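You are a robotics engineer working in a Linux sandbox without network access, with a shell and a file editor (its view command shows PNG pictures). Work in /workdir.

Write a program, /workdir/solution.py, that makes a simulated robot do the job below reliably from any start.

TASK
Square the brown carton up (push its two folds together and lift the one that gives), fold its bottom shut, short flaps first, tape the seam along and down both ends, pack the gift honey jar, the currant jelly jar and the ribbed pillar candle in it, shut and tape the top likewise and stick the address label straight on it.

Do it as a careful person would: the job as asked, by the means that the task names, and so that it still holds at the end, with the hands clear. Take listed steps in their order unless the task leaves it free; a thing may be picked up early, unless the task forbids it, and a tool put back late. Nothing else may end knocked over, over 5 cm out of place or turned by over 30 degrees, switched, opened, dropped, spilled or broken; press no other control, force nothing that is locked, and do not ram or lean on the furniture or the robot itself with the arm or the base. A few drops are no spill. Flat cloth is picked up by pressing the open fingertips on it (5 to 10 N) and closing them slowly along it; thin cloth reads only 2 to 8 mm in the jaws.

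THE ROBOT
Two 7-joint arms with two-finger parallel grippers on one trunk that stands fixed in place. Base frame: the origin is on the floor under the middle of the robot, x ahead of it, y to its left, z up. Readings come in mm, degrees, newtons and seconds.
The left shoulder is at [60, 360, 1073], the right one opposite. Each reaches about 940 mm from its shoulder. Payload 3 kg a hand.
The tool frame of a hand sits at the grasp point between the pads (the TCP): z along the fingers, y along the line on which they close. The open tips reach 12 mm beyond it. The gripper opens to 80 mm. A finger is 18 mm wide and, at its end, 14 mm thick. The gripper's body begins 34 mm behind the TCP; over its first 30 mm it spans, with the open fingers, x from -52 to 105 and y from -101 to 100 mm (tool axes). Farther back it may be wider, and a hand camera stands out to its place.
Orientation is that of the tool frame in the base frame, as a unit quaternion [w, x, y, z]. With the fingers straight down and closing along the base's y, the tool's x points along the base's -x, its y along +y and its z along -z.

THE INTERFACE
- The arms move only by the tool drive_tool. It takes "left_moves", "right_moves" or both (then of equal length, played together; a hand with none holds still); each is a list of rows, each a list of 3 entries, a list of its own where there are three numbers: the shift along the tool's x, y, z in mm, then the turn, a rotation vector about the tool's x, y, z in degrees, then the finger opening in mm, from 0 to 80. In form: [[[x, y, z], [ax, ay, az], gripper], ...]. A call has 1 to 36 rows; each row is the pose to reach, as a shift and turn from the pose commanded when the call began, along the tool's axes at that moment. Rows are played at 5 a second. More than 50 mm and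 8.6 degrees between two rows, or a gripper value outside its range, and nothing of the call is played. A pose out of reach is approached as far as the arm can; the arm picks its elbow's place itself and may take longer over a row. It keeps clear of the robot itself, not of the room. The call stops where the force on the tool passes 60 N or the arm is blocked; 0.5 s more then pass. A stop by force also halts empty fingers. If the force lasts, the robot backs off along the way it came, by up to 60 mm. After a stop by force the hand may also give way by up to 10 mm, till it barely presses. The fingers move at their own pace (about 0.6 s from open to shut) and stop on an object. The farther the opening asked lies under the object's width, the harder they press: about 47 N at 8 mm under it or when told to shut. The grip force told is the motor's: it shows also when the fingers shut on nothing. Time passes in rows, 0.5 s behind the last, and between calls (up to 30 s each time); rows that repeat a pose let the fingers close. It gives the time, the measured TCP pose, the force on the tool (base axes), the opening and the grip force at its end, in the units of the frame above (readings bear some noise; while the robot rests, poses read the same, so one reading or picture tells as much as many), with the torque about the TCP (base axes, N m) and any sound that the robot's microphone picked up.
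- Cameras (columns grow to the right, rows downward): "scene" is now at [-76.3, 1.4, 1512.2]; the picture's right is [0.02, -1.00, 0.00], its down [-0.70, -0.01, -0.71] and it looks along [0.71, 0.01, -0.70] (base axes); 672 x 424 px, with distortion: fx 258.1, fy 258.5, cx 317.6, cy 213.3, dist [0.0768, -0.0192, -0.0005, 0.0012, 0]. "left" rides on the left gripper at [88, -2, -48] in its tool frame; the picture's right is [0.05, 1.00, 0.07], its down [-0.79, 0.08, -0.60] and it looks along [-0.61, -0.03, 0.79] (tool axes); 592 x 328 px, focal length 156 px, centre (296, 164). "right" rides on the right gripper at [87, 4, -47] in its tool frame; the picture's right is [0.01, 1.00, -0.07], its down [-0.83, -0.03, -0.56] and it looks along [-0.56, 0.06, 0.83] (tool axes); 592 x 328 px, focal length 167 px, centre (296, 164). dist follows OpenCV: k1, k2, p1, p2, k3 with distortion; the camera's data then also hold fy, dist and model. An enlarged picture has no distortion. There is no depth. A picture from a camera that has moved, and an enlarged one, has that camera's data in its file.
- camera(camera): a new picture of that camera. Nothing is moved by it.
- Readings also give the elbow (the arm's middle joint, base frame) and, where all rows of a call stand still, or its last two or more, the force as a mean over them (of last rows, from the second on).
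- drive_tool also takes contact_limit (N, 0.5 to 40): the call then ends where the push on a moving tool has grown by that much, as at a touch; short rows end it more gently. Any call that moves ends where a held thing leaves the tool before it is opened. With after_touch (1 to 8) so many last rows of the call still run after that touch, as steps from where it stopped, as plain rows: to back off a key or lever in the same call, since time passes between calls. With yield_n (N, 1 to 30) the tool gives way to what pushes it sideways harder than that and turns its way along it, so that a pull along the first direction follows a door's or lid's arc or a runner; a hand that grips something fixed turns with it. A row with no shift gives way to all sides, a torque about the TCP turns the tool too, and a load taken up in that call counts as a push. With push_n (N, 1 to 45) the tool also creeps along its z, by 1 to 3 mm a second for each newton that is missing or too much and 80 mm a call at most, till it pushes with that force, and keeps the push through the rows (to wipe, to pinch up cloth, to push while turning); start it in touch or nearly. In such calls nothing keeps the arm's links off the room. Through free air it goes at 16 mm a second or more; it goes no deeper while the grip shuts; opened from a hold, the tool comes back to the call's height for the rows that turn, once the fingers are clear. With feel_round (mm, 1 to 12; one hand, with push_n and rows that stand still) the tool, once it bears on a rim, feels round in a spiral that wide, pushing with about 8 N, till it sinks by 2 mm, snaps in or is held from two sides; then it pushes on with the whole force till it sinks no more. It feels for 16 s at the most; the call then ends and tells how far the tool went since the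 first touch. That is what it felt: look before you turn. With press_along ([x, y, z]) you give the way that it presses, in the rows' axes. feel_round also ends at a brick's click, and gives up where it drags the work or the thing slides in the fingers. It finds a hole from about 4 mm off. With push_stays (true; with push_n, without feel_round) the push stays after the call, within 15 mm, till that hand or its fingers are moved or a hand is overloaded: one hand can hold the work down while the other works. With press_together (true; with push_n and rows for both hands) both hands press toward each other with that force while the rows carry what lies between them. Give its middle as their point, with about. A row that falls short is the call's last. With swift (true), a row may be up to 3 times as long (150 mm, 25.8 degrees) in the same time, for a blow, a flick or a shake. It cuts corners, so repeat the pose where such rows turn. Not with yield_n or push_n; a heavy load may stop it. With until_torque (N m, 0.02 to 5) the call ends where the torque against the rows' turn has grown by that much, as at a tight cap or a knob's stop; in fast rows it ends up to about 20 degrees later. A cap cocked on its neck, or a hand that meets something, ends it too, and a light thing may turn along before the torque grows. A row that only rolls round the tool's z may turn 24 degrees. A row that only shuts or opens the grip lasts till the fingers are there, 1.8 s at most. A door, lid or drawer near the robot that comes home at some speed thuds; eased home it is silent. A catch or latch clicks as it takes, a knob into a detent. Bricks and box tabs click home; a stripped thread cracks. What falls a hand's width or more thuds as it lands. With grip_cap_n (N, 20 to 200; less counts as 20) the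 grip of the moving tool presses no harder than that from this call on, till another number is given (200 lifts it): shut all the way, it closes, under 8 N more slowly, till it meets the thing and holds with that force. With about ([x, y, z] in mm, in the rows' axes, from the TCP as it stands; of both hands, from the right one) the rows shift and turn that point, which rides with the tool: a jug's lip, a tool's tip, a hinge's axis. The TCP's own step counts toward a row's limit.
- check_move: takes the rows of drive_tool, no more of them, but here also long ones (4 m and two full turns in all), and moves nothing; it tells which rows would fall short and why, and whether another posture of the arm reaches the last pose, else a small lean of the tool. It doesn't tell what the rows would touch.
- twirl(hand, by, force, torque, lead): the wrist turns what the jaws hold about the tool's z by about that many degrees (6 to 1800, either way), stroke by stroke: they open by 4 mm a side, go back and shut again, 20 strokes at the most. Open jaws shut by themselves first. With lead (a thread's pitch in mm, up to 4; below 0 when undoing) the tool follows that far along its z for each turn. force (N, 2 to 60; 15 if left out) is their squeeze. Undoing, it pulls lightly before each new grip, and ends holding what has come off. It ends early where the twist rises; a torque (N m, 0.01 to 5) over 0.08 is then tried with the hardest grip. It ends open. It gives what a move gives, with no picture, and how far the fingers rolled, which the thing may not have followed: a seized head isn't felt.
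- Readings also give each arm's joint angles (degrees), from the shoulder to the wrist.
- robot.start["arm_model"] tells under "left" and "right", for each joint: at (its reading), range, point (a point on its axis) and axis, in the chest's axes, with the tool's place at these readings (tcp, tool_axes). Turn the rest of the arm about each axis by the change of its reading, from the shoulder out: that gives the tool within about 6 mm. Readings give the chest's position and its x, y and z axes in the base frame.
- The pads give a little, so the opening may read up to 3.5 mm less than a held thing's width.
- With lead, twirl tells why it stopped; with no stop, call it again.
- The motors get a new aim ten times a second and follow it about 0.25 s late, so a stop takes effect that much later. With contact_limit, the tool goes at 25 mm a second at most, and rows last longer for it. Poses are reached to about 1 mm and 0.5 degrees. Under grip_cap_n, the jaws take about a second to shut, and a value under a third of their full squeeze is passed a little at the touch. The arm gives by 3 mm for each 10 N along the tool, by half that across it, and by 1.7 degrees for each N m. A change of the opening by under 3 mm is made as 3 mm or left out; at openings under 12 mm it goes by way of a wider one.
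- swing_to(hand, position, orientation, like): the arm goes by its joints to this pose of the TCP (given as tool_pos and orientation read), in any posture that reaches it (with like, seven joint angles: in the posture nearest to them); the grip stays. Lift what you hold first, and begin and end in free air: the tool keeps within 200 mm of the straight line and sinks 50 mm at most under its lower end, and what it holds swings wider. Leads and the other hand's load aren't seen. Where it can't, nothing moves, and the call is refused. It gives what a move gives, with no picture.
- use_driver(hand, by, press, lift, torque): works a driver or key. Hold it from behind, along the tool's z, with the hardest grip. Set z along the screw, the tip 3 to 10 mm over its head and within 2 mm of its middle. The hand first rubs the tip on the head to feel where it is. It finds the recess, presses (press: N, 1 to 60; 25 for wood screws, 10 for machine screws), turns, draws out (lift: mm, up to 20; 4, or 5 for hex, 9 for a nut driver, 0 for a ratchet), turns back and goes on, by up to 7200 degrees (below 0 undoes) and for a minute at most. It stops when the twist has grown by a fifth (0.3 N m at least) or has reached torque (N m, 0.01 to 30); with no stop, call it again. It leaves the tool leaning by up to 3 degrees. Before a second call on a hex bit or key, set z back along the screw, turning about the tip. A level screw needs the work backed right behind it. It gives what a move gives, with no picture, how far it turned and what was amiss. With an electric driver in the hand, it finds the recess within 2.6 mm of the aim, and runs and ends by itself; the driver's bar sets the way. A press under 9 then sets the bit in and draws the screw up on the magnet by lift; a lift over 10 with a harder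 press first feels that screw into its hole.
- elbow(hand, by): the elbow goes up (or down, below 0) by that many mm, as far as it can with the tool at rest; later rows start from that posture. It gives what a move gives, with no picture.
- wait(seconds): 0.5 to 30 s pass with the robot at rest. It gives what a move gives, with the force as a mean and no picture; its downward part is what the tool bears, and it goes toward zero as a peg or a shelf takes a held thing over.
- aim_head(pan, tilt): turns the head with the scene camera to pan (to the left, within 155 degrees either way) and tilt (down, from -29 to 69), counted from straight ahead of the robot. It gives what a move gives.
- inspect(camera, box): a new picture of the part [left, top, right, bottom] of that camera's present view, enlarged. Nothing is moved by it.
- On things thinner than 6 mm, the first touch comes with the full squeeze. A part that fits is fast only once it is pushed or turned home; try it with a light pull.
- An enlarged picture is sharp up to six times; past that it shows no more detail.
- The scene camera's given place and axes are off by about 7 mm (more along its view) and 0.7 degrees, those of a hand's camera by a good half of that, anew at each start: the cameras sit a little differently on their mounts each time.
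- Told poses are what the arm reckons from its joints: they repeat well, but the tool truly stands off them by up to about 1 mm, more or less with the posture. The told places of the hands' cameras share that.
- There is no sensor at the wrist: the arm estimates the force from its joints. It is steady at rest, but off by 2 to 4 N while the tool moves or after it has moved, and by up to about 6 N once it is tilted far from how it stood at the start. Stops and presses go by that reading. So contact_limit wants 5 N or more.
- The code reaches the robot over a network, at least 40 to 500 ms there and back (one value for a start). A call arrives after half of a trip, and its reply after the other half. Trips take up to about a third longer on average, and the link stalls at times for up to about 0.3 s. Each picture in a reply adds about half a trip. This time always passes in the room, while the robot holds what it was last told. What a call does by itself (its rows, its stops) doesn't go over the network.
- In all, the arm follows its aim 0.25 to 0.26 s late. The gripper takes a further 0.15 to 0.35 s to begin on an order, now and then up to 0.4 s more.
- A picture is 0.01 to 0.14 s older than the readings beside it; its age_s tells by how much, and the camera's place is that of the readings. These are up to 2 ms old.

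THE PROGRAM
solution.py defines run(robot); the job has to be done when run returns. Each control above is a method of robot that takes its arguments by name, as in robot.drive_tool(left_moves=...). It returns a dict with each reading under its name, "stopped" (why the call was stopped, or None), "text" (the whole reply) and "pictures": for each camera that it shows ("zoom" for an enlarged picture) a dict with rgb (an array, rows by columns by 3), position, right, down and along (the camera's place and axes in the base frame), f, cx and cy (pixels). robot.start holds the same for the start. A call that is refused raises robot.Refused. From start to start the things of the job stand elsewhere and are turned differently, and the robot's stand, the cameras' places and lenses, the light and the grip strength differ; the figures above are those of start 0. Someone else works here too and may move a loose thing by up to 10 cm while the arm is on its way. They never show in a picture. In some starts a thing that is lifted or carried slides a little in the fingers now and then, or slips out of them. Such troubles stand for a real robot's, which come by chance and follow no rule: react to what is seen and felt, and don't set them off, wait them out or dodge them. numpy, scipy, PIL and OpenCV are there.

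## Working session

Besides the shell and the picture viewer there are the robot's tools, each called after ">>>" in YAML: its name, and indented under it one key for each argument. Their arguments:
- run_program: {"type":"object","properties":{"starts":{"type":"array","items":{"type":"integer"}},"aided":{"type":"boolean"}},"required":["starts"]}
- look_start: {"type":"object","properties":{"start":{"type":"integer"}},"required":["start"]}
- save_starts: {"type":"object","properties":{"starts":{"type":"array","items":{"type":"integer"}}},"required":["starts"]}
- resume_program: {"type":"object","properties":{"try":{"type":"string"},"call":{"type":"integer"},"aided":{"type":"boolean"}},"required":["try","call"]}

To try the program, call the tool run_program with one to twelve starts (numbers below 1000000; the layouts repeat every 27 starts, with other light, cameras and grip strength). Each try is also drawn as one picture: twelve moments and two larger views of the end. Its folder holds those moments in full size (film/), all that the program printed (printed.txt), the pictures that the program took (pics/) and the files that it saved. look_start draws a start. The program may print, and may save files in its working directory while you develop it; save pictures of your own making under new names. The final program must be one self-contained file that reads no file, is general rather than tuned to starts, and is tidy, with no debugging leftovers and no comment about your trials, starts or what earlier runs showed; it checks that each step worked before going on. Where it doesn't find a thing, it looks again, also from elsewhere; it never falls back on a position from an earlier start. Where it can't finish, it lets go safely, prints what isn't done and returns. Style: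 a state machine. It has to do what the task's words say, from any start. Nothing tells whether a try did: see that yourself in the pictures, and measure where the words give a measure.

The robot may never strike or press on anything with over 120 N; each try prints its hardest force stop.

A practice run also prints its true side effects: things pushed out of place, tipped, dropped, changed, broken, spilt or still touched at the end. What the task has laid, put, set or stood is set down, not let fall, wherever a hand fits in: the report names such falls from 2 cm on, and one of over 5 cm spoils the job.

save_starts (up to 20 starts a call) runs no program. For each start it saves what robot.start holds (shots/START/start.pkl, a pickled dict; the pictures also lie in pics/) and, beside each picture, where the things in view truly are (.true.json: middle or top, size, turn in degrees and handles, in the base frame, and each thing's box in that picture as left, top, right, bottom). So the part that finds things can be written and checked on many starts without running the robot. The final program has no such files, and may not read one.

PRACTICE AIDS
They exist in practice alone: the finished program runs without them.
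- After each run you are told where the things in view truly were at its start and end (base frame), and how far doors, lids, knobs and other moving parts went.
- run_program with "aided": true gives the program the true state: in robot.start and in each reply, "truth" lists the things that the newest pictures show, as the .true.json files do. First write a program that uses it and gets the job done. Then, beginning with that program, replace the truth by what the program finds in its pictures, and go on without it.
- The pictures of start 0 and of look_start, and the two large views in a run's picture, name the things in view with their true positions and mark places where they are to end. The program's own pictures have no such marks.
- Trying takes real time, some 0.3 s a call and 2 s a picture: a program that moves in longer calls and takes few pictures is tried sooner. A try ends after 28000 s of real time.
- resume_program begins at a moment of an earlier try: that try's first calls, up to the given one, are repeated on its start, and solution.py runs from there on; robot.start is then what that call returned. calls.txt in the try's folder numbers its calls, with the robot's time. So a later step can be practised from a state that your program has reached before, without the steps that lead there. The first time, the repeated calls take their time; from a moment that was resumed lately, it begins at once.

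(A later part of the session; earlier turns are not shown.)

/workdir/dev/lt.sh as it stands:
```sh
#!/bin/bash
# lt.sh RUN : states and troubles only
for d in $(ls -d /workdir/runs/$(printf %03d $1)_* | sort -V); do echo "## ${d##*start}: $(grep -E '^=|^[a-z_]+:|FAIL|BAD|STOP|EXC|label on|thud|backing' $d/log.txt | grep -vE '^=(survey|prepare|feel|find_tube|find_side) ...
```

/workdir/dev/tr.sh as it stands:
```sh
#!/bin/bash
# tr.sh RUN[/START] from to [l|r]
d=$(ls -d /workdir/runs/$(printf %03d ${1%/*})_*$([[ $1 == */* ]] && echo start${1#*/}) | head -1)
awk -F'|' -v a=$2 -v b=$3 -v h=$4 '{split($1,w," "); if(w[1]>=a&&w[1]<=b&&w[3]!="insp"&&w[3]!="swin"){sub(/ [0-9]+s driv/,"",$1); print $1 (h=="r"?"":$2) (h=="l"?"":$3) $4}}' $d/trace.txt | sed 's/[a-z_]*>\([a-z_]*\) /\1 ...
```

>>> run_program:
  starts: [54,55,56,58,59,60,61,63,66,67,71,73]
  aided: true

```text
start 54: the program ran to its end; ended at 1357 s after 576 calls; force stops 0; side effects: none; picture: runs/090_start54/film.png
truly, at the start (base frame, mm): gift honey jar middle [677.0, 147.0, 778.0], turned 37.0 degrees; brown carton inside top [730.0, -211.0, 826.0], turned -96.0 degrees; currant jelly jar middle [652.0, -59.0, 778.0], turned 50.0 degrees; ribbed pillar candle middle [758.0, 200.0, 773.0], turned -77.0 degrees; address label middle [835.0, 16.0, 818.0], turned -85.0 degrees; brown carton front bottom flap middle [684.0, -206.0, 745.0], turned to 0.0 degrees (shut 90.0, open 0.0); brown carton left bottom flap middle [691.0, -176.0, 751.0], turned to 0.0 degrees (shut 90.0, open 0.0); brown carton back bottom flap middle [666.0, -365.0, 754.0], turned to 0.0 degrees (shut 90.0, open 0.0); brown carton right bottom flap middle [667.0, -395.0, 747.0], turned to -0.0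 degrees (shut 90.0, open 0.0); brown carton left wall middle [775.0, -185.0, 751.0], turned to 2.0 degrees (shut 90.0, open 0.0); brown carton back wall middle [755.0, -374.0, 754.0], turned to 178.0 degrees (shut 90.0, open 0.0); parcel string ball middle [819.0, 265.0, 773.0], turned -55.0 degrees; label feeder middle [861.0, 18.0, 780.0], turned -85.0 degrees
truly, at the end (base frame, mm): brown carton middle [723.0, -96.0, 793.0], turned -28.0 degrees; gift honey jar middle [640.0, -154.0, 785.0], turned 27.0 degrees; brown carton inside top [684.0, -168.0, 751.0], turned -28.0 degrees; currant jelly jar middle [721.0, -201.0, 785.0], turned 91.0 degrees; ribbed pillar candle middle [705.0, -135.0, 776.0], turned -86.0 degrees; address label middle [704.0, -136.0, 843.0], turned -118.0 degrees
truly, parts that move: brown carton front bottom flap turns from 90 (shut) to 0 (open) degrees: 0 at the start, -133.2 to 90.3 on the way, 90 at the end; brown carton left bottom flap turns from 90 (shut) to 0 (open) degrees: 0 at the start, -1.1 to 115.8 on the way, 89.7 at the end; brown carton back bottom flap turns from 90 (shut) to 0 (open) degrees: 0 at the start, -3.5 to 90.3 on the way, 90 at the end; brown carton right bottom flap turns from 90 (shut) to 0 (open) degrees: -0 at the start, -0 to 111.2 on the way, 89.7 at the end; brown carton left wall turns from 90 (shut) to 0 (open) degrees: 2 at the start, 2 to 135 on the way, 88.2 at the end; brown carton back wall turns from 90 (shut) to 0 (open) degrees: 178 at the start, 45 to 178 on the way, 91.8 at the end; brown carton back top flap turns from 90 (shut) to 0 (open) degrees: 0 at the start, -135.6 to 90.3 on the way, 90.1 at the end; brown carton left top flap turns from 90 (shut) to 0 (open) degrees: 0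 at the start, -27.6 to 101 on the way, 89.9 at the end

start 55: the program ran to its end; ended at 1323 s after 637 calls; force stops 0; side effects: none; picture: runs/090_start55/film.png
truly, at the start (base frame, mm): brown carton middle [719.0, -215.0, 745.0], turned -92.0 degrees; gift honey jar middle [610.0, 0.0, 779.0], turned -150.0 degrees; brown carton inside top [677.0, -214.0, 827.0], turned -92.0 degrees; currant jelly jar middle [874.0, 180.0, 779.0], turned -144.0 degrees; ribbed pillar candle middle [697.0, 44.0, 774.0], turned -92.0 degrees; address label middle [831.0, 14.0, 819.0], turned -125.0 degrees; brown carton back bottom flap middle [626.0, -372.0, 755.0], turned to 0.0 degrees (shut 90.0, open 0.0); brown carton right bottom flap middle [629.0, -402.0, 748.0], turned to -0.0 degrees (shut 90.0, open 0.0); brown carton back wall middle [715.0, -375.0, 755.0], turned to 178.0 degrees (shut 90.0, open 0.0); parcel string ball middle [766.0, 198.0, 774.0], turned -38.0 degrees; brown carton front bottom flap middle [630.0, -212.0, 745.0], turned to 0.0 degrees (shut 90.0, open 0.0); brown carton left bottom flap middle [635.0, -182.0, 752.0], turned to 0.0 degrees (shut 90.0, open 0.0); brown carton back top flap middle [804.0, -377.0, 755.0], turned to 0.0 degrees (shut 90.0, open 0.0); brown carton left wall middle [720.0, -185.0, 752.0], turned to 2.0 degrees (shut 90.0, open 0.0); brown carton front top flap middle [808.0, -217.0, 745.0], turned to 0.0 degrees (shut 90.0, open 0.0); brown carton left top flap middle [805.0, -187.0, 752.0], turned to 0.0 degrees (shut 90.0, open 0.0)
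truly, at the end (base frame, mm): brown carton middle [708.0, -77.0, 793.0], turned -29.0 degrees; gift honey jar middle [703.0, -177.0, 786.0], turned -60.0 degrees; brown carton inside top [667.0, -148.0, 751.0], turned -29.0 degrees; currant jelly jar middle [621.0, -126.0, 786.0], turned 126.0 degrees; ribbed pillar candle middle [688.0, -115.0, 777.0], turned 88.0 degrees; address label middle [682.0, -112.0, 844.0], turned -119.0 degrees
truly, parts that move: brown carton back bottom flap turns from 90 (shut) to 0 (open) degrees: 0 at the start, -6 to 90.3 on the way, 90 at the end; brown carton right bottom flap turns from 90 (shut) to 0 (open) degrees: -0 at the start, -0 to 113.6 on the way, 89.7 at the end; brown carton back wall turns from 90 (shut) to 0 (open) degrees: 178 at the start, 45 to 178 on the way, 91.8 at the end; brown carton front bottom flap turns from 90 (shut) to 0 (open) degrees: 0 at the start, -133.9 to 90.3 on the way, 90 at the end; brown carton left bottom flap turns from 90 (shut) to 0 (open) degrees: 0 at the start, -0.6 to 113.7 on the way, 89.7 at the end; brown carton back top flap turns from 90 (shut) to 0 (open) degrees: 0 at the start, -131.1 to 90.3 on the way, 90.1 at the end; brown carton left wall turns from 90 (shut) to 0 (open) degrees: 2 at the start, 2 to 135 on the way, 88.2 at the end; brown carton front top flap turns from 90 (shut) to 0 (open) degrees: 0 at the start, -98.7 to 90.3 on the way, 90.2 at the end

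start 56: the program ran to its end; ended at 1222 s after 582 calls; force stops 0; side effects: none; picture: runs/090_start56/film.png
truly, at the start (base frame, mm): brown carton middle [696.0, -253.0, 751.0], turned -98.0 degrees; gift honey jar middle [735.0, -84.0, 784.0], turned 71.0 degrees; brown carton inside top [654.0, -247.0, 833.0], turned -98.0 degrees; currant jelly jar middle [754.0, 133.0, 784.0], turned 48.0 degrees; ribbed pillar candle middle [701.0, 3.0, 779.0], turned 50.0 degrees; address label middle [849.0, 10.0, 825.0], turned -117.0 degrees; brown carton back bottom flap middle [585.0, -399.0, 761.0], turned to 0.0 degrees (shut 90.0, open 0.0); parcel string ball middle [737.0, 223.0, 779.0], turned -70.0 degrees; brown carton front bottom flap middle [608.0, -241.0, 751.0], turned to 0.0 degrees (shut 90.0, open 0.0); brown carton left bottom flap middle [616.0, -211.0, 758.0], turned to 0.0 degrees (shut 90.0, open 0.0); brown carton back wall middle [673.0, -412.0, 761.0], turned to 178.0 degrees (shut 90.0, open 0.0); brown carton left wall middle [700.0, -224.0, 758.0], turned to 2.0 degrees (shut 90.0, open 0.0); label feeder middle [872.0, -2.0, 787.0], turned -117.0 degrees; brown carton back top flap middle [760.0, -425.0, 761.0], turned to 0.0 degrees (shut 90.0, open 0.0)
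truly, at the end (base frame, mm): brown carton middle [712.0, -77.0, 799.0], turned -30.0 degrees; gift honey jar middle [712.0, -180.0, 791.0], turned 105.0 degrees; brown carton inside top [671.0, -148.0, 757.0], turned -30.0 degrees; currant jelly jar middle [629.0, -134.0, 791.0], turned 37.0 degrees; ribbed pillar candle middle [694.0, -113.0, 783.0], turned 40.0 degrees; address label middle [685.0, -112.0, 849.0], turned -120.0 degrees
truly, parts that move: brown carton back bottom flap turns from 90 (shut) to 0 (open) degrees: 0 at the start, -4.9 to 90.3 on the way, 90 at the end; brown carton front bottom flap turns from 90 (shut) to 0 (open) degrees: 0 at the start, -135.5 to 90.3 on the way, 90 at the end; brown carton left bottom flap turns from 90 (shut) to 0 (open) degrees: 0 at the start, -0.7 to 115.6 on the way, 89.7 at the end; brown carton back wall turns from 90 (shut) to 0 (open) degrees: 178 at the start, 45 to 178 on the way, 91.8 at the end; brown carton left wall turns from 90 (shut) to 0 (open) degrees: 2 at the start, 2 to 135 on the way, 88.2 at the end; brown carton back top flap turns from 90 (shut) to 0 (open) degrees: 0 at the start, -135.8 to 90.3 on the way, 90.1 at the end; brown carton left top flap turns from 90 (shut) to 0 (open) degrees: 0 at the start, -30.4 to 101 on the way, 89.9 at the end; brown carton front top flap turns from 90 (shut) to 0 (open) degrees: 0 at the start, -98.2 to 90.3 on the way, 90.2 at the end

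start 58: the program ran to its end; ended at 321 s after 173 calls; force stops 2, the hardest at 60 N; side effects: none; picture: runs/090_start58/film.png
truly, at the start (base frame, mm): gift honey jar middle [625.0, 153.0, 775.0], turned -2.0 degrees; brown carton inside top [665.0, -223.0, 823.0], turned -73.0 degrees; currant jelly jar middle [647.0, 36.0, 775.0], turned -65.0 degrees; ribbed pillar candle middle [747.0, 155.0, 770.0], turned -5.0 degrees; address label middle [799.0, 15.0, 815.0], turned -82.0 degrees; brown carton left bottom flap middle [615.0, -207.0, 748.0], turned to 0.0 degrees (shut 90.0, open 0.0); brown carton front bottom flap middle [620.0, -237.0, 742.0], turned to 0.0 degrees (shut 90.0, open 0.0); brown carton back bottom flap middle [668.0, -389.0, 751.0], turned to 0.0 degrees (shut 90.0, open 0.0); parcel string ball middle [755.0, 330.0, 770.0], turned -30.0 degrees; label feeder middle [825.0, 19.0, 777.0], turned -82.0 degrees; brown carton left wall middle [696.0, -181.0, 748.0], turned to 2.0 degrees (shut 90.0, open 0.0)
truly, at the end (base frame, mm): brown carton middle [630.0, -127.0, 742.0], turned -62.0 degrees; gift honey jar middle [581.0, 210.0, 775.0], turned -2.0 degrees; brown carton inside top [593.0, -147.0, 823.0], turned -62.0 degrees; currant jelly jar middle [654.0, 167.0, 775.0], turned -65.0 degrees; ribbed pillar candle middle [747.0, 155.0, 770.0], turned -5.0 degrees; address label middle [799.0, 15.0, 815.0], turned -82.0 degrees
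truly, parts that move: brown carton left bottom flap turns from 90 (shut) to 0 (open) degrees: 0 at the start, 0 to 0.4 on the way, 0.4 at the end; brown carton front bottom flap turns from 90 (shut) to 0 (open) degrees: 0 at the start, 0 to 0.6 on the way, 0.6 at the end; brown carton back bottom flap turns from 90 (shut) to 0 (open) degrees: 0 at the start, -1 to 0 on the way, -1 at the end; brown carton left wall turns from 90 (shut) to 0 (open) degrees: 2 at the start, 2 to 73.3 on the way, 18.4 at the end; brown carton left top flap turns from 90 (shut) to 0 (open) degrees: 0 at the start, -0.3 to 0 on the way, -0.3 at the end; brown carton front top flap turns from 90 (shut) to 0 (open) degrees: 0 at the start, 0 to 1.1 on the way, 1.1 at the end; brown carton back wall turns from 90 (shut) to 0 (open) degrees: 178 at the start, 106.7 to 178 on the way, 161.6 at the end; brown carton right bottom flap turns from 90 (shut) to 0 (open) degrees: -0 at the start, -0 to 0.9 on the way, 0.9 at the end

start 59: the program ran to its end; ended at 1243 s after 600 calls; force stops 0; side effects: none; picture: runs/090_start59/film.png
truly, at the start (base frame, mm): gift honey jar middle [814.0, 135.0, 783.0], turned 177.0 degrees; brown carton inside top [729.0, -196.0, 831.0], turned -103.0 degrees; currant jelly jar middle [656.0, 23.0, 783.0], turned 64.0 degrees; ribbed pillar candle middle [703.0, 75.0, 778.0], turned -101.0 degrees; address label middle [830.0, 26.0, 823.0], turned -85.0 degrees; brown carton back bottom flap middle [648.0, -341.0, 759.0], turned to 0.0 degrees (shut 90.0, open 0.0); brown carton right bottom flap middle [645.0, -372.0, 752.0], turned to -0.0 degrees (shut 90.0, open 0.0); parcel string ball middle [796.0, 331.0, 778.0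], turned -116.0 degrees; brown carton front bottom flap middle [684.0, -185.0, 750.0], turned to 0.0 degrees (shut 90.0, open 0.0); brown carton left bottom flap middle [694.0, -157.0, 756.0], turned to 0.0 degrees (shut 90.0, open 0.0); brown carton back wall middle [735.0, -361.0, 759.0], turned to 178.0 degrees (shut 90.0, open 0.0)
truly, at the end (base frame, mm): brown carton middle [720.0, -80.0, 798.0], turned -27.0 degrees; gift honey jar middle [636.0, -122.0, 790.0], turned -148.0 degrees; brown carton inside top [682.0, -153.0, 756.0], turned -27.0 degrees; currant jelly jar middle [719.0, -187.0, 790.0], turned 53.0 degrees; ribbed pillar candle middle [702.0, -116.0, 781.0], turned -109.0 degrees; address label middle [694.0, -116.0, 848.0], turned -117.0 degrees
truly, parts that move: brown carton back bottom flap turns from 90 (shut) to 0 (open) degrees: 0 at the start, -4.2 to 90.3 on the way, 90 at the end; brown carton right bottom flap turns from 90 (shut) to 0 (open) degrees: -0 at the start, -0 to 112.2 on the way, 89.7 at the end; brown carton front bottom flap turns from 90 (shut) to 0 (open) degrees: 0 at the start, -132.6 to 90.3 on the way, 90 at the end; brown carton left bottom flap turns from 90 (shut) to 0 (open) degrees: 0 at the start, -1.4 to 115.9 on the way, 89.7 at the end; brown carton back wall turns from 90 (shut) to 0 (open) degrees: 178 at the start, 45 to 178 on the way, 92 at the end; brown carton left wall turns from 90 (shut) to 0 (open) degrees: 2 at the start, 2 to 135 on the way, 88 at the end; brown carton back top flap turns from 90 (shut) to 0 (open) degrees: 0 at the start, -135.3 to 90.3 on the way, 90.1 at the end; brown carton left top flap turns from 90 (shut) to 0 (open) degrees: 0 at the start, -30.7 to 101.4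 on the way, 89.9 at the end

start 60: the program ran to its end; ended at 1276 s after 631 calls; force stops 0; side effects: none; picture: runs/090_start60/film.png
truly, at the start (base frame, mm): brown carton middle [717.0, -391.0, 748.0], turned -71.0 degrees; gift honey jar middle [776.0, 47.0, 782.0], turned 165.0 degrees; brown carton inside top [677.0, -405.0, 830.0], turned -71.0 degrees; currant jelly jar middle [683.0, 3.0, 782.0], turned 177.0 degrees; ribbed pillar candle middle [695.0, -139.0, 777.0], turned 160.0 degrees; address label middle [871.0, -102.0, 822.0], turned -94.0 degrees; brown carton left bottom flap middle [626.0, -390.0, 755.0], turned to 0.0 degrees (shut 90.0, open 0.0); brown carton front bottom flap middle [633.0, -420.0, 748.0], turned to 0.0 degrees (shut 90.0, open 0.0); brown carton left wall middle [707.0, -363.0, 755.0], turned to 2.0 degrees (shut 90.0, open 0.0); brown carton back bottom flap middle [685.0, -571.0, 758.0], turned to 0.0 degrees (shut 90.0, open 0.0)
truly, at the end (base frame, mm): brown carton middle [687.0, -161.0, 796.0], turned -30.0 degrees; gift honey jar middle [603.0, -215.0, 789.0], turned -162.0 degrees; brown carton inside top [646.0, -232.0, 754.0], turned -30.0 degrees; currant jelly jar middle [687.0, -263.0, 789.0], turned 166.0 degrees; ribbed pillar candle middle [668.0, -197.0, 780.0], turned 150.0 degrees; address label middle [661.0, -196.0, 847.0], turned -120.0 degrees
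truly, parts that move: brown carton left bottom flap turns from 90 (shut) to 0 (open) degrees: 0 at the start, -0.3 to 115.8 on the way, 89.7 at the end; brown carton front bottom flap turns from 90 (shut) to 0 (open) degrees: 0 at the start, -134.7 to 90.3 on the way, 90 at the end; brown carton left wall turns from 90 (shut) to 0 (open) degrees: 2 at the start, 2 to 135 on the way, 88 at the end; brown carton back bottom flap turns from 90 (shut) to 0 (open) degrees: 0 at the start, -6.4 to 90.3 on the way, 90 at the end; brown carton left top flap turns from 90 (shut) to 0 (open) degrees: 0 at the start, -33 to 101 on the way, 89.9 at the end; brown carton front top flap turns from 90 (shut) to 0 (open) degrees: 0 at the start, -98.7 to 90.3 on the way, 90.2 at the end; brown carton back wall turns from 90 (shut) to 0 (open) degrees: 178 at the start, 45 to 178 on the way, 92 at the end; brown carton back top flap turns from 90 (shut) to 0 (open) degrees: 0 at the start, -135.8 to 90.3 on the way, 90.1 at the end

start 61: the program ran to its end; ended at 1564 s after 619 calls; force stops 0; side effects: none; picture: runs/090_start61/film.png
truly, at the start (base frame, mm): brown carton middle [686.0, -234.0, 750.0], turned -86.0 degrees; gift honey jar middle [621.0, -4.0, 783.0], turned 41.0 degrees; brown carton inside top [644.0, -236.0, 832.0], turned -86.0 degrees; currant jelly jar middle [726.0, -41.0, 783.0], turned -114.0 degrees; ribbed pillar candle middle [714.0, 130.0, 778.0], turned -4.0 degrees; address label middle [861.0, 44.0, 823.0], turned -103.0 degrees; brown carton back bottom flap middle [608.0, -399.0, 759.0], turned to 0.0 degrees (shut 90.0, open 0.0); brown carton front bottom flap middle [598.0, -239.0, 750.0], turned to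 0.0 degrees (shut 90.0, open 0.0); brown carton left bottom flap middle [600.0, -209.0, 757.0], turned to 0.0 degrees (shut 90.0, open 0.0); parcel string ball middle [784.0, 296.0, 778.0], turned -75.0 degrees; brown carton back wall middle [696.0, -393.0, 759.0], turned to 178.0 degrees (shut 90.0, open 0.0); brown carton left wall middle [684.0, -204.0, 757.0], turned to 2.0 degrees (shut 90.0, open 0.0); label feeder middle [886.0, 38.0, 786.0], turned -103.0 degrees; brown carton back top flap middle [785.0, -387.0, 759.0], turned to 0.0 degrees (shut 90.0, open 0.0); brown carton left top flap middle [769.0, -198.0, 757.0], turned to 0.0 degrees (shut 90.0, open 0.0); brown carton front top flap middle [775.0, -228.0, 750.0], turned to 0.0 degrees (shut 90.0, open 0.0)
truly, at the end (base frame, mm): brown carton middle [712.0, -75.0, 798.0], turned -29.0 degrees; gift honey jar middle [710.0, -179.0, 790.0], turned 31.0 degrees; brown carton inside top [672.0, -147.0, 756.0], turned -29.0 degrees; currant jelly jar middle [628.0, -132.0, 790.0], turned -125.0 degrees; ribbed pillar candle middle [692.0, -112.0, 782.0], turned -14.0 degrees; address label middle [684.0, -109.0, 848.0], turned -119.0 degrees
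truly, parts that move: brown carton back bottom flap turns from 90 (shut) to 0 (open) degrees: 0 at the start, -3 to 90.3 on the way, 90 at the end; brown carton front bottom flap turns from 90 (shut) to 0 (open) degrees: 0 at the start, -135.3 to 90.3 on the way, 90 at the end; brown carton left bottom flap turns from 90 (shut) to 0 (open) degrees: 0 at the start, -1.4 to 114.9 on the way, 89.7 at the end; brown carton back wall turns from 90 (shut) to 0 (open) degrees: 178 at the start, 45 to 178 on the way, 91.8 at the end; brown carton left wall turns from 90 (shut) to 0 (open) degrees: 2 at the start, 2 to 135 on the way, 88.2 at the end; brown carton back top flap turns from 90 (shut) to 0 (open) degrees: 0 at the start, -135.5 to 90.3 on the way, 90 at the end; brown carton left top flap turns from 90 (shut) to 0 (open) degrees: 0 at the start, -34.9 to 101 on the way, 89.9 at the end; brown carton front top flap turns from 90 (shut) to 0 (open) degrees: 0 at the start, -98.5 to 90.3 on the way, 90.2 at the end

start 63: the program ran to its end; ended at 1177 s after 557 calls; force stops 0; side effects: none; picture: runs/090_start63/film.png
truly, at the start (base frame, mm): brown carton middle [688.0, -39.0, 732.0], turned -86.0 degrees; gift honey jar middle [807.0, 313.0, 765.0], turned -30.0 degrees; brown carton inside top [646.0, -42.0, 814.0], turned -86.0 degrees; currant jelly jar middle [709.0, 159.0, 765.0], turned -72.0 degrees; ribbed pillar candle middle [638.0, 315.0, 760.0], turned -141.0 degrees; address label middle [903.0, 125.0, 805.0], turned -94.0 degrees; brown carton back wall middle [699.0, -198.0, 741.0], turned to 178.0 degrees (shut 90.0, open 0.0); brown carton back bottom flap middle [611.0, -205.0, 741.0], turned to 0.0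 degrees (shut 90.0, open 0.0); brown carton left wall middle [686.0, -9.0, 739.0], turned to 2.0 degrees (shut 90.0, open 0.0); brown carton back top flap middle [788.0, -192.0, 741.0], turned to 0.0 degrees (shut 90.0, open 0.0); brown carton front bottom flap middle [599.0, -45.0, 732.0], turned to 0.0 degrees (shut 90.0, open 0.0); brown carton left bottom flap middle [601.0, -15.0, 739.0], turned to 0.0 degrees (shut 90.0, open 0.0); brown carton right bottom flap middle [617.0, -235.0, 735.0], turned to -0.0 degrees (shut 90.0, open 0.0); brown carton front top flap middle [776.0, -32.0, 732.0], turned to 0.0 degrees (shut 90.0, open 0.0); brown carton left top flap middle [770.0, -3.0, 739.0], turned to 0.0 degrees (shut 90.0, open 0.0); parcel string ball middle [789.0, 449.0, 760.0], turned -117.0 degrees
truly, at the end (base frame, mm): brown carton middle [730.0, -77.0, 780.0], turned -26.0 degrees; gift honey jar middle [734.0, -178.0, 772.0], turned 147.0 degrees; brown carton inside top [694.0, -150.0, 738.0], turned -26.0 degrees; currant jelly jar middle [654.0, -140.0, 772.0], turned -74.0 degrees; ribbed pillar candle middle [715.0, -112.0, 764.0], turned -143.0 degrees; address label middle [702.0, -114.0, 830.0], turned -116.0 degrees
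truly, parts that move: brown carton back wall turns from 90 (shut) to 0 (open) degrees: 178 at the start, 45 to 178 on the way, 91.9 at the end; brown carton back bottom flap turns from 90 (shut) to 0 (open) degrees: 0 at the start, -6.1 to 90.3 on the way, 90 at the end; brown carton left wall turns from 90 (shut) to 0 (open) degrees: 2 at the start, 2 to 135 on the way, 88.1 at the end; brown carton back top flap turns from 90 (shut) to 0 (open) degrees: 0 at the start, -135.4 to 90.3 on the way, 90.1 at the end; brown carton front bottom flap turns from 90 (shut) to 0 (open) degrees: 0 at the start, -135.1 to 90.3 on the way, 90 at the end; brown carton left bottom flap turns from 90 (shut) to 0 (open) degrees: 0 at the start, -0.9 to 112 on the way, 89.7 at the end; brown carton right bottom flap turns from 90 (shut) to 0 (open) degrees: -0 at the start, -0 to 112.3 on the way, 89.7 at the end; brown carton front top flap turns from 90 (shut) to 0 (open) degrees: 0 at the start, -96.8 to 90.3 on the way, 90.2 at the end

start 66: the program ran to its end; ended at 1151 s after 555 calls; force stops 0; side effects: none; picture: runs/090_start66/film.png
truly, at the start (base frame, mm): brown carton middle [629.0, -263.0, 749.0], turned -63.0 degrees; gift honey jar middle [785.0, 79.0, 782.0], turned -113.0 degrees; brown carton inside top [591.0, -282.0, 831.0], turned -63.0 degrees; currant jelly jar middle [586.0, -29.0, 782.0], turned 139.0 degrees; ribbed pillar candle middle [683.0, 97.0, 777.0], turned 156.0 degrees; address label middle [793.0, -45.0, 822.0], turned -93.0 degrees; parcel string ball middle [728.0, 262.0, 777.0], turned -65.0 degrees; label feeder middle [819.0, -47.0, 785.0], turned -93.0 degrees; brown carton back bottom flap middle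 [621.0, -446.0, 759.0], turned to 0.0 degrees (shut 90.0, open 0.0); brown carton front bottom flap middle [549.0, -302.0, 749.0], turned to 0.0 degrees (shut 90.0, open 0.0); brown carton left bottom flap middle [539.0, -274.0, 756.0], turned to 0.0 degrees (shut 90.0, open 0.0); brown carton back wall middle [700.0, -406.0, 759.0], turned to 178.0 degrees (shut 90.0, open 0.0); brown carton left wall middle [615.0, -236.0, 756.0], turned to 2.0 degrees (shut 90.0, open 0.0); brown carton back top flap middle [780.0, -366.0, 759.0], turned to 0.0 degrees (shut 90.0, open 0.0); brown carton left top flap middle [691.0, -198.0, 756.0], turned to 0.0 degrees (shut 90.0, open 0.0); brown carton front top flap middle [708.0, -223.0, 749.0], turned to 0.0 degrees (shut 90.0, open 0.0)
truly, at the end (base frame, mm): brown carton middle [689.0, -135.0, 797.0], turned -28.0 degrees; gift honey jar middle [610.0, -175.0, 789.0], turned 154.0 degrees; brown carton inside top [650.0, -207.0, 755.0], turned -28.0 degrees; currant jelly jar middle [691.0, -238.0, 789.0], turned 138.0 degrees; ribbed pillar candle middle [671.0, -172.0, 781.0], turned -160.0 degrees; address label middle [672.0, -175.0, 847.0], turned -118.0 degrees
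truly, parts that move: brown carton back bottom flap turns from 90 (shut) to 0 (open) degrees: 0 at the start, -4.7 to 90.3 on the way, 90 at the end; brown carton front bottom flap turns from 90 (shut) to 0 (open) degrees: 0 at the start, -135.2 to 90.3 on the way, 90 at the end; brown carton left bottom flap turns from 90 (shut) to 0 (open) degrees: 0 at the start, -0.7 to 115.3 on the way, 89.7 at the end; brown carton back wall turns from 90 (shut) to 0 (open) degrees: 178 at the start, 45 to 178 on the way, 91.6 at the end; brown carton left wall turns from 90 (shut) to 0 (open) degrees: 2 at the start, 2 to 135 on the way, 88.4 at the end; brown carton back top flap turns from 90 (shut) to 0 (open) degrees: 0 at the start, -133.6 to 90.3 on the way, 90.1 at the end; brown carton left top flap turns from 90 (shut) to 0 (open) degrees: 0 at the start, -40.9 to 101 on the way, 89.9 at the end; brown carton front top flap turns from 90 (shut) to 0 (open) degrees: 0 at the start, -98.9 to 90.3 on the way, 90.2 at the end

start 67: the program ran to its end; ended at 1308 s after 646 calls; force stops 0; side effects: none; picture: runs/090_start67/film.png
truly, at the start (base frame, mm): brown carton middle [724.0, -316.0, 740.0], turned -97.0 degrees; gift honey jar middle [698.0, 105.0, 773.0], turned 61.0 degrees; brown carton inside top [683.0, -311.0, 821.0], turned -97.0 degrees; currant jelly jar middle [591.0, 45.0, 773.0], turned -144.0 degrees; ribbed pillar candle middle [569.0, -91.0, 768.0], turned -152.0 degrees; address label middle [782.0, -66.0, 813.0], turned -80.0 degrees; brown carton back bottom flap middle [616.0, -464.0, 749.0], turned to 0.0 degrees (shut 90.0, open 0.0); brown carton front bottom flap middle [636.0, -305.0, 740.0], turned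 to 0.0 degrees (shut 90.0, open 0.0); brown carton left bottom flap middle [644.0, -276.0, 746.0], turned to 0.0 degrees (shut 90.0, open 0.0); brown carton back wall middle [704.0, -475.0, 749.0], turned to 178.0 degrees (shut 90.0, open 0.0); brown carton left wall middle [728.0, -286.0, 746.0], turned to 2.0 degrees (shut 90.0, open 0.0); brown carton back top flap middle [793.0, -486.0, 749.0], turned to 0.0 degrees (shut 90.0, open 0.0); brown carton front top flap middle [812.0, -327.0, 740.0], turned to 0.0 degrees (shut 90.0, open 0.0); brown carton left top flap middle [812.0, -297.0, 746.0], turned to 0.0 degrees (shut 90.0, open 0.0); parcel string ball middle [845.0, 239.0, 768.0], turned -94.0 degrees; label feeder middle [808.0, -62.0, 775.0], turned -80.0 degrees
truly, at the end (base frame, mm): brown carton middle [659.0, -201.0, 788.0], turned -31.0 degrees; gift honey jar middle [656.0, -301.0, 780.0], turned -123.0 degrees; brown carton inside top [617.0, -271.0, 746.0], turned -31.0 degrees; currant jelly jar middle [575.0, -254.0, 780.0], turned -148.0 degrees; ribbed pillar candle middle [639.0, -235.0, 771.0], turned -109.0 degrees; address label middle [632.0, -237.0, 838.0], turned -121.0 degrees
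truly, parts that move: brown carton back bottom flap turns from 90 (shut) to 0 (open) degrees: 0 at the start, -6.1 to 90.3 on the way, 90 at the end; brown carton front bottom flap turns from 90 (shut) to 0 (open) degrees: 0 at the start, -135 to 90.3 on the way, 90 at the end; brown carton left bottom flap turns from 90 (shut) to 0 (open) degrees: 0 at the start, -0.3 to 114.5 on the way, 89.7 at the end; brown carton back wall turns from 90 (shut) to 0 (open) degrees: 178 at the start, 45 to 178 on the way, 91.6 at the end; brown carton left wall turns from 90 (shut) to 0 (open) degrees: 2 at the start, 2 to 135 on the way, 88.4 at the end; brown carton back top flap turns from 90 (shut) to 0 (open) degrees: 0 at the start, -132.4 to 90.3 on the way, 90.1 at the end; brown carton front top flap turns from 90 (shut) to 0 (open) degrees: 0 at the start, -98.7 to 90.3 on the way, 90.2 at the end; brown carton left top flap turns from 90 (shut) to 0 (open) degrees: 0 at the start, -41 to 101 on the way, 89.9 at the end

start 71: the program ran to its end; ended at 746 s after 357 calls; force stops 0; side effects: none; picture: runs/090_start71/film.png
truly, at the start (base frame, mm): gift honey jar middle [710.0, 127.0, 773.0], turned -62.0 degrees; brown carton inside top [684.0, -120.0, 821.0], turned -81.0 degrees; currant jelly jar middle [751.0, 347.0, 773.0], turned -91.0 degrees; ribbed pillar candle middle [637.0, 105.0, 768.0], turned -123.0 degrees; address label middle [871.0, 158.0, 813.0], turned -89.0 degrees; brown carton back bottom flap middle [662.0, -285.0, 749.0], turned to 0.0 degrees (shut 90.0, open 0.0); brown carton back wall middle [750.0, -271.0, 749.0], turned to 178.0 degrees (shut 90.0, open 0.0); brown carton front bottom flap middle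 [638.0, -127.0, 740.0], turned to 0.0 degrees (shut 90.0, open 0.0); brown carton left bottom flap middle [638.0, -96.0, 746.0], turned to 0.0 degrees (shut 90.0, open 0.0); brown carton left wall middle [722.0, -83.0, 746.0], turned to 2.0 degrees (shut 90.0, open 0.0); brown carton back top flap middle [838.0, -258.0, 749.0], turned to 0.0 degrees (shut 90.0, open 0.0); red tape gun middle [812.0, -476.0, 767.0], turned 37.0 degrees; brown carton front top flap middle [814.0, -100.0, 740.0], turned to 0.0 degrees (shut 90.0, open 0.0); brown carton left top flap middle [805.0, -71.0, 746.0], turned to 0.0 degrees (shut 90.0, open 0.0)
truly, at the end (base frame, mm): brown carton middle [747.0, -192.0, 788.0], turned -47.0 degrees; gift honey jar middle [755.0, 127.0, 773.0], turned -63.0 degrees; brown carton inside top [687.0, -247.0, 746.0], turned -47.0 degrees; currant jelly jar middle [751.0, 347.0, 773.0], turned -91.0 degrees; ribbed pillar candle middle [631.0, 184.0, 768.0], turned -124.0 degrees; address label middle [871.0, 158.0, 813.0], turned -89.0 degrees
truly, parts that move: brown carton back bottom flap turns from 90 (shut) to 0 (open) degrees: 0 at the start, -6.2 to 90.3 on the way, 90.2 at the end; brown carton back wall turns from 90 (shut) to 0 (open) degrees: 178 at the start, 45 to 178 on the way, 92.4 at the end; brown carton front bottom flap turns from 90 (shut) to 0 (open) degrees: 0 at the start, -134.5 to 90.3 on the way, 90.1 at the end; brown carton left bottom flap turns from 90 (shut) to 0 (open) degrees: 0 at the start, -0.7 to 112.2 on the way, 89.9 at the end; brown carton left wall turns from 90 (shut) to 0 (open) degrees: 2 at the start, 2 to 135 on the way, 87.6 at the end; brown carton back top flap turns from 90 (shut)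 to 0 (open) degrees: 0 at the start, -1.2 to 2.8 on the way, -1.2 at the end; brown carton front top flap turns from 90 (shut) to 0 (open) degrees: 0 at the start, -2.2 to 1.8 on the way, -0.1 at the end; brown carton left top flap turns from 90 (shut) to 0 (open) degrees: 0 at the start, 0 to 22.5 on the way, 9.5 at the end

start 73: the program ran to its end; ended at 1206 s after 574 calls; force stops 0; side effects: none; picture: runs/090_start73/film.png
truly, at the start (base frame, mm): brown carton middle [751.0, -224.0, 734.0], turned -84.0 degrees; gift honey jar middle [690.0, 101.0, 767.0], turned 62.0 degrees; brown carton inside top [709.0, -229.0, 816.0], turned -84.0 degrees; currant jelly jar middle [613.0, 121.0, 767.0], turned 20.0 degrees; ribbed pillar candle middle [641.0, -17.0, 762.0], turned 103.0 degrees; address label middle [803.0, 31.0, 808.0], turned -90.0 degrees; brown carton front bottom flap middle [663.0, -234.0, 734.0], turned to 0.0 degrees (shut 90.0, open 0.0); brown carton left bottom flap middle [663.0, -204.0, 741.0], turned to 0.0 degrees (shut 90.0, open 0.0); brown carton back bottom flap middle [681.0, -393.0, 744.0], turned to 0.0 degrees (shut 90.0, open 0.0); parcel string ball middle [812.0, 302.0, 762.0], turned -83.0 degrees; brown carton left wall middle [748.0, -194.0, 741.0], turned to 2.0 degrees (shut 90.0, open 0.0); brown carton back wall middle [769.0, -383.0, 744.0], turned to 178.0 degrees (shut 90.0, open 0.0); label feeder middle [829.0, 31.0, 770.0], turned -90.0 degrees
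truly, at the end (base frame, mm): brown carton middle [724.0, -81.0, 782.0], turned -30.0 degrees; gift honey jar middle [642.0, -140.0, 774.0], turned -29.0 degrees; brown carton inside top [684.0, -152.0, 740.0], turned -30.0 degrees; currant jelly jar middle [723.0, -183.0, 774.0], turned 19.0 degrees; ribbed pillar candle middle [705.0, -117.0, 766.0], turned 103.0 degrees; address label middle [700.0, -119.0, 832.0], turned -119.0 degrees
truly, parts that move: brown carton front bottom flap turns from 90 (shut) to 0 (open) degrees: 0 at the start, -135.3 to 90.3 on the way, 90 at the end; brown carton left bottom flap turns from 90 (shut) to 0 (open) degrees: 0 at the start, -1.2 to 117.1 on the way, 89.7 at the end; brown carton back bottom flap turns from 90 (shut) to 0 (open) degrees: 0 at the start, -5.1 to 90.3 on the way, 90 at the end; brown carton left wall turns from 90 (shut) to 0 (open) degrees: 2 at the start, 2 to 135 on the way, 88.6 at the end; brown carton back wall turns from 90 (shut) to 0 (open) degrees: 178 at the start, 45 to 178 on the way, 91.4 at the end; brown carton left top flap turns from 90 (shut) to 0 (open) degrees: 0 at the start, -40 to 101 on the way, 89.9 at the end; brown carton right bottom flap turns from 90 (shut) to 0 (open) degrees: -0 at the start, -0 to 112.3 on the way, 89.7 at the end; brown carton back top flap turns from 90 (shut) to 0 (open) degrees: 0 at the start, -131.7 to 90.3 on the way, 90.1 at the end
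```

```bash
cd /workdir/dev && cp -r src bak/src_090 && ./lt.sh 90 130 | sed 's/lyin [-0-9,]* fit 0.[0-9]* FAIL //'
```

```text
## 54: cwa@35 nud@62 squ@80 sup@98 spr@111 fsh@131 flo@159 fgu@183 fgu@185 tap@194 fgu@258 cta@260 tov@270 spr@291 pac@319 pac@329 pac@349 pac@369 pac@388 fsh@388 flo@418 fgu@442 fgu@444 tap@453 fgu@514 cta@516 mro@526 mro@536 tla@538 sla@545 cla@572 label on lid 4,-1,0 turn -0.3 == end @574 t=1354 
## 55: cwa@35 cwa@62 nud@90 squ@108 sup@126 spr@139 fsh@158 flo@186 fgu@211 fgu@213 tap@222 fgu@288 cta@290 tov@300 spr@321 pac@346 pac@356 pac@377 pac@397 pac@418 pac@437 pac@456 fsh@456 flo@486 fgu@508 fgu@510 tap@519 fgu@585 cta@587 mro@597 tla@599 sla@606 cla@633 label on lid -2,-0,0 turn 0.0 == end @635 t=1321 
## 56: cwa@35 cwa@62 nud@90 squ@108 sup@126 spr@139 fsh@158 flo@185 fgu@208 fgu@210 tap@219 fgu@282 cta@284 tov@294 spr@315 pac@342 pac@363 pac@383 pac@402 fsh@402 flo@433 fgu@455 fgu@457 tap@466 fgu@531 cta@533 mro@543 tla@545 sla@552 cla@578 label on lid -2,-1,0 turn -0.1 == end @580 t=1220 
## 58: cwa@34 cwa@61 nud@89 squ@107 [115] square:5 l 593,-25,753 F-1,0,0 g40 r 771,-344,766 F-0,-1,-2 g80 STOP row 3 (left hand): the force on the tool passed its l square: stopped in row 3 (left hand): the force on the tool passed its limit at ['bot.both(script["squeeze"], step=5, hold=2)'] @ squ@139 [148] square:7 l 595,-47,755 F-5,3,2 g40 r 713,-269,909 F1,-2,-1 g80 STOP row 12 (left hand): the force on the tool passed its l square: stopped in row 12 (left hand): the force on the tool passed its limit a ['bot.both(script["open"], step=12, hold=1)'] @14 feel_table: the flat carton is not to be seen ['over = Pose(eyes.seek("right", eyes.flat_cart'] @157 feel_table: the flat carton is not to be seen ['over = Pose(eyes.seek("right", eyes.flat_cart']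 @163 feel_table: the flat carton is not to be seen ['over = Pose(eyes.seek("right", eyes.flat_cart'] @169 == end @171 t=321 
## 59: cwa@35 cwa@62 nud@90 squ@108 sup@126 spr@139 fsh@158 flo@186 fgu@210 fgu@212 tap@221 fgu@284 cta@286 tov@296 spr@317 pac@344 pac@365 pac@385 pac@404 pac@423 fsh@423 flo@453 fgu@476 fgu@478 tap@487 fgu@547 cta@549 mro@559 tla@561 sla@568 cla@596 label on lid -5,-1,0 turn -0.3 == end @598 t=1241 
## 60: cwa@35 cwa@62 nud@90 nud@108 squ@126 sup@144 spr@157 fsh@176 flo@204 fgu@229 fgu@231 tap@240 fgu@302 cta@304 tov@314 spr@336 pac@363 pac@384 pac@404 pac@423 pac@442 fsh@442 flo@472 fgu@496 fgu@498 tap@507 fgu@569 cta@571 mro@581 mro@591 tla@593 sla@600 cla@627 label on lid -0,0,0 turn -0.1 == end @629 t=1274 
## 61: cwa@35 cwa@62 nud@90 squ@108 sup@126 spr@139 fsh@158 flo@186 fgu@209 fgu@211 tap@220 fgu@282 cta@284 tov@294 spr@315 pac@343 pac@364 pac@384 pac@403 fsh@403 flo@433 fgu@456 fgu@458 tap@467 fgu@527 cta@529 mro@539 tla@541 sla@548 cla@576 check_label: the label does not lie flat on the lid ['require(label, "the label does not lie flat o'] @578 mro@580 tla@582 sla@590 cla@615 label on lid -3,-0,0 turn -0.3 == end @617 t=1560 
## 63: cwa@34 squ@61 sup@79 spr@92 fsh@111 flo@139 fgu@164 fgu@166 tap@175 fgu@237 cta@239 tov@249 spr@270 pac@298 pac@319 pac@340 pac@360 pac@379 fsh@379 flo@409 fgu@432 fgu@434 tap@443 fgu@506 cta@508 mro@518 tla@520 sla@527 cla@553 label on lid -5,-2,0 turn -0.1 == end @555 t=1176 
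## 66: cwa@35 squ@62 sup@80 spr@93 fsh@112 flo@139 fgu@162 fgu@164 tap@173 fgu@234 cta@236 tov@246 spr@267 pac@292 pac@313 pac@333 pac@352 pac@371 fsh@371 flo@401 fgu@423 fgu@425 tap@434 fgu@495 cta@497 mro@507 mro@517 tla@519 sla@526 cla@551 label on lid 7,0,0 turn 0.1 == end @553 t=1149 
## 67: cwa@34 cwa@61 nud@89 nud@107 squ@125 sup@143 spr@156 fsh@175 flo@203 fgu@228 fgu@230 tap@239 fgu@302 cta@304 tov@314 spr@336 pac@361 pac@382 pac@403 pac@423 pac@443 pac@462 fsh@462 flo@492 fgu@513 fgu@515 tap@524 fgu@587 cta@589 mro@599 mro@609 tla@611 sla@618 cla@642 label on lid -2,-1,0 turn -0.0 == end @644 t=1306 
## 71: cwa@35 cwa@62 nud@90 cwa@108 squ@136 sup@154 spr@167 fsh@186 flo@215 fgu@239 fgu@241 tap@250 fgu@312 cta@314 tov@324 spr@345 spread: the arms cannot reach the work ['script = bot.begin([spread_script(found, self'] @345 fca@347 spr@349 spread: the arms cannot reach the work ['script = bot.begin([spread_script(found, self'] @349 fca@351 spr@353 spread: the arms cannot reach the work ['script = bot.begin([spread_script(found, self'] @353 == end @355 t=745 
## 73: cwa@35 cwa@62 nud@90 squ@108 sup@126 spr@139 fsh@158 flo@184 fgu@207 fgu@209 tap@218 fgu@279 cta@281 tov@291 spr@312 pac@337 pac@358 pac@378 pac@397 fsh@397 flo@427 fgu@448 fgu@450 tap@459 fgu@522 cta@524 mro@534 tla@536 sla@543 cla@570 label on lid 0,-1,0 turn -0.2 == end @572 t=1204 
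```

```bash
cd /workdir/dev && grep -A14 '^=nudge' ../runs/090_start58/log.txt | cut -c1-220; ./tr.sh 90/58 108 150 | cut -c1-170; grep -n "def square" -A 32 src/60_job.py; grep -n "def square_script" -A 36 src/50_scripts.py
```

```text
=nudge@89
=survey@97
=square@107
 [115] square:5 l 593,-25,753 F-1,0,0 g40 r 771,-344,766 F-0,-1,-2 g80 STOP  row 3 (left hand): the force on the tool passed its limit at 60 N (the rea
square: stopped in row 3 (left hand): the force on the tool passed its limit at ['bot.both(script["squeeze"], step=5, hold=2)']  @115
=feel_table@120
=survey@129
=square@139
 [148] square:7 l 595,-47,755 F-5,3,2 g40 r 713,-269,909 F1,-2,-1 g80 STOP  row 12 (left hand): the force on the tool passed its limit at 60 N (the re
square: stopped in row 12 (left hand): the force on the tool passed its limit a ['bot.both(script["open"], step=12, hold=1)']  @148
=feel_table@153
feel_table: the flat carton is not to be seen ['over = Pose(eyes.seek("right", eyes.flat_cart']  @157
=feel_table@159
feel_table: the flat carton is not to be seen ['over = Pose(eyes.seek("right", eyes.flat_cart']  @163
=feel_table@165
108 square>approach_flat>swing approach l* 400,450,1300 F-1,0,0 T0,-0.1,0.1 g40.1/0 r 400,-450,1300 F0,-2,-3 T0.2,-0.1,-0.1 g79.9/0 
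111 approach_flat approach l* 589,-19,862 F-1,0,0 T0.1,0,-0.1 g40.1/0 r* 776,-351,876 F2,-2,-1 T0.1,0.1,0 g79.9/0 
113 approach_flat approach l* 590,-20,777 F-1,0,0 T0,-0.3,0.1 g40.1/0 r* 776,-351,792 F1,-2,0 T0.2,0,0.1 g79.9/0 
114 square land l* 590,-20,753 F-2,0,2 T0,-0.4,0.3 g40.3/0 r* 776,-351,767 F1,0,0 T0.1,0,0.1 g79.9/0 
115 square squeeze l* 593,-25,753 F-1,0,0 T0,-0.1,0.1 g40.1/0 r* 771,-344,766 F0,-1,-2 T0.1,-0.1,0.1 g79.9/0 stops so far: 1, the hardest at 60 N stopped in row 3 (left h
116 189s wait back_off l 593,-25,753 F-1,0,0 T0,-0.1,0.1 g40.1/0 r 772,-344,766 F0,-1,-2 T0.2,-0.1,0.1 g79.9/0 
117 back_off l* 593,-25,883 F-1,-1,-1 T0.2,-0.3,-0.1 g40.1/0 r* 772,-344,896 F0,-1,-1 T0,-0.2,0 g79.9/0 stops so far: 1, the hardest at 60 N
118 park l* 531,119,1068 F-2,0,0 T0.1,-0.3,0.1 g40.1/0 r* 641,-347,1070 F-1,0,-2 T0.1,-0.2,0 g79.9/0 stops so far: 1, the hardest at 60 N
123 feel_table down l 400,449,1300 F-1,0,0 T0.1,-0.3,0 g40.1/0 r* 693,-208,809 F1,0,0 T0,0.1,0.1 g79.9/0 stops so far: 1, the hardest at 60 N
124 touch l 400,449,1300 F-1,0,0 T0,-0.3,0.1 g40.1/0 r* 693,-208,765 F2,-1,0 T0.1,0.1,0 g79.9/0 stops so far: 1, the hardest at 60 N TOUCH
125 bear l 400,449,1300 F-1,0,0 T0,-0.3,0.1 g40.1/0 r* 693,-208,765 F-2,-2,8 T0,0.2,0 g79.9/0 stops so far: 1, the hardest at 60 N
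126 bear l 400,449,1300 F-1,0,0 T0,-0.3,0.1 g40.1/0 r* 693,-208,765 F-4,-2,12 T0,0.2,0.1 g79.9/0 stops so far: 1, the hardest at 60 N
127 feel_table l 401,449,1300 F-1,0,0 T0,-0.2,0.1 g40.1/0 r* 693,-208,878 F3,-2,-1 T0.1,0.2,0 g79.9/0 stops so far: 1, the hardest at 60 N
128 park l 401,449,1300 F-1,-1,-1 T0,-0.2,0.2 g40.1/0 r* 624,-231,1069 F0,-2,-2 T0.1,-0.1,0 g79.9/0 stops so far: 1, the hardest at 60 N
142 approach_flat approach l* 588,-18,864 F-1,1,-2 T0.1,-0.1,0.1 g40.1/0 r* 774,-350,877 F1,1,-1 T-0.1,0,0.1 g79.9/0 stops so far: 1, the hardest at 60 N
144 approach_flat approach l* 588,-19,778 F-1,0,0 T0,-0.2,0 g40.1/0 r* 775,-349,792 F1,2,-2 T-0.2,0,-0.1 g79.9/0 stops so far: 1, the hardest at 60 N
145 square land l* 588,-19,753 F-1,0,1 T0.1,-0.1,0.2 g40.1/0 r* 774,-349,767 F3,0,-1 T0,0.2,0.1 g79.9/0 stops so far: 1, the hardest at 60 N
146 square squeeze l* 596,-32,753 F-6,8,4 T0,-0.2,0.1 g40.1/0 r* 768,-340,768 F4,-8,-1 T-0.1,-0.1,0 g79.9/0 stops so far: 1, the hardest at 60 N
147 square give l* 596,-32,753 F-2,5,0 T0,-0.1,0 g40.1/0 r* 758,-322,841 F3,-8,-1 T0.1,-0.1,0 g79.9/0 stops so far: 1, the hardest at 60 N
148 square open l* 595,-47,755 F-5,3,2 T0.1,-0.1,0.2 g40.1/0 r* 713,-269,909 F1,-2,-1 T0,-0.1,0 g79.9/0 stops so far: 2, the hardest at 60 N stopped in row 12 (left hand)
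149 258s wait back_off l 595,-47,755 F-3,2,0 T0.1,-0.1,0.2 g40.1/0 r 713,-268,909 F1,-1,-1 T-0.1,-0.1,0 g79.9/0 
150 back_off l* 595,-46,883 F-2,3,-5 T0,-0.2,0 g40.1/0 r* 713,-268,1031 F2,-3,-1 T0.5,0.1,0.1 g79.9/0 stops so far: 2, the hardest at 60 N
296:    def square(self):
297-        bot, lying = self.bot, self.opening.lying
298-        script = square_script(self.flat, lying)
299-        self.approach_flat(script)
300-        bot.both(script["land"], step=8, hold=1)
301-        bot.both(script["squeeze"], step=5, hold=2)
302-        bot.both(script["give"], step=12, hold=1)
303-        bot.both(script["open"], step=12, hold=1)
304-        bot.both(script["clear"])
305-        bot.both(script["lean"], step=10)
306-        bot.both(script["crease"], step=3, contact_limit=14)
307-        bot.both(script["leave"], step=10)
308-        bot.park()
309-        self.lying = self.eyes.seek("right", self.eyes.lying_carton, replace(lying, corner=80), (15, 15, 6, 12))
310-        require(55 < self.lying.corner < 105 and abs(self.lying.yaw - lying.yaw) < 25, "the carton has not opened")
311-        return "stand_up"
312-
313-    def stand_up(self):
314-        bot = self.bot
315-        self.box = Box(self.layout.spot + Z * ON_FLAPS, WORK_YAW, self.lying.corner)
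316-        script = bot.begin([stand_script(self.lying, self.box, slant) for slant in (20, 30, 12)])
317-        bot.both(script["approach"])
318-        bot.reach(script["reach"])
319-        bot.jaws("right", 0, grip_cap_n=25)
320-        require(bot.gap("right") > 2, "the flap is not in the jaws")
321-        self.holding("right", script["raise"])
322-        bot.both(script["raise"], hold=2)
323-        bot.both(script["set down"], step=6, hold=1)
324-        self.held = None
325-        bot.jaws("right", 30)
326-        bot.both(script["leave"])
327-        bot.park()
328-        return "find_tube"
39:def square_script(flat, lying):
40-    """The left finger stops the left fold; the right hand takes the right fold, lifts it and leans it over.
41-
42-    Of flat and lying, c is the middle of the wall that rests on the table.
43-    """
44-    def stop(box, ahead, tilt):
45-        point = box.at(ahead - 110, 0, 18 * sin(tilt))
46-        return Pose.touching(point, axes(leaning(-box.u, tilt), x=-box.u), (-FINGER_HALF_WIDTH, 0, FINGER_END), 40)
47-
48-    def hook(box, along, height, tilt):
49-        return Pose.touching(box.at(along, 0, height), axes(leaning(box.u, tilt), y=-box.u), (0, -40, FINGER_END), 80)
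50-
51-    def opening(angle):
52-        share = np.interp(angle, [30, 100], [0, 1])
53-        box = Box(flat.c + (lying.c - flat.c) * share, flat.yaw + (lying.yaw - flat.yaw) * share)
54-        squeeze = np.interp(angle, [10, 40], [5.5, 1.5])
55-        height = np.interp(angle, [2, 30, 60, 90], [3.3, 1, -1, -4]) + 160 * sin(angle)
56-        return (stop(box, squeeze - max(0, 5 - 81 * cos(angle) / sin(angle)), np.interp(angle, [30, 70], [8, 33])),
57-                hook(box, 110 + 160 * cos(angle) - squeeze, height, np.interp(angle, [30, 70], [9, 5.7])))
58-
59-    def over(angle, height):
60-        return hook(lying, 108.5 + 160 * cos(min(angle, 128)), 160 * sin(angle) - 1 + height, 5.7)
61-
62-    last = opening(108)[0]
63-    over_folds = [(stop(flat, -15, 8).up(lift), hook(flat, 282, 8.9 + lift, 9)) for lift in (110, 25, 0.2)]
64-    return {"approach": over_folds[:2],
65-            "land": over_folds[2:],
66-            "squeeze": [(stop(flat, 4, 8), hook(flat, 265, 8.9, 9))],
67-            "give": [opening(angle) for angle in (5, 10, 15, 20, 30)],
68-            "open": [opening(angle) for angle in (40, 50, 60, 70, 80, 90, 100, 108)],
69-            "clear": lefts([last.by(10 * Z - 30 * lying.u), last.by(200 * Z - 100 * lying.u)]),
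70-            "lean": rights([over(angle, -4) for angle in (113, 120, 127, 133)]),
71-            "crease": rights([over(141, -4)]),
72-            "leave": rights([over(angle, 0) for angle in (130, 120, 110, 100, 90)] + [over(90, 30), over(90, 80)])}
73-
74-
75-def stand_script(lying, upright, slant):
```

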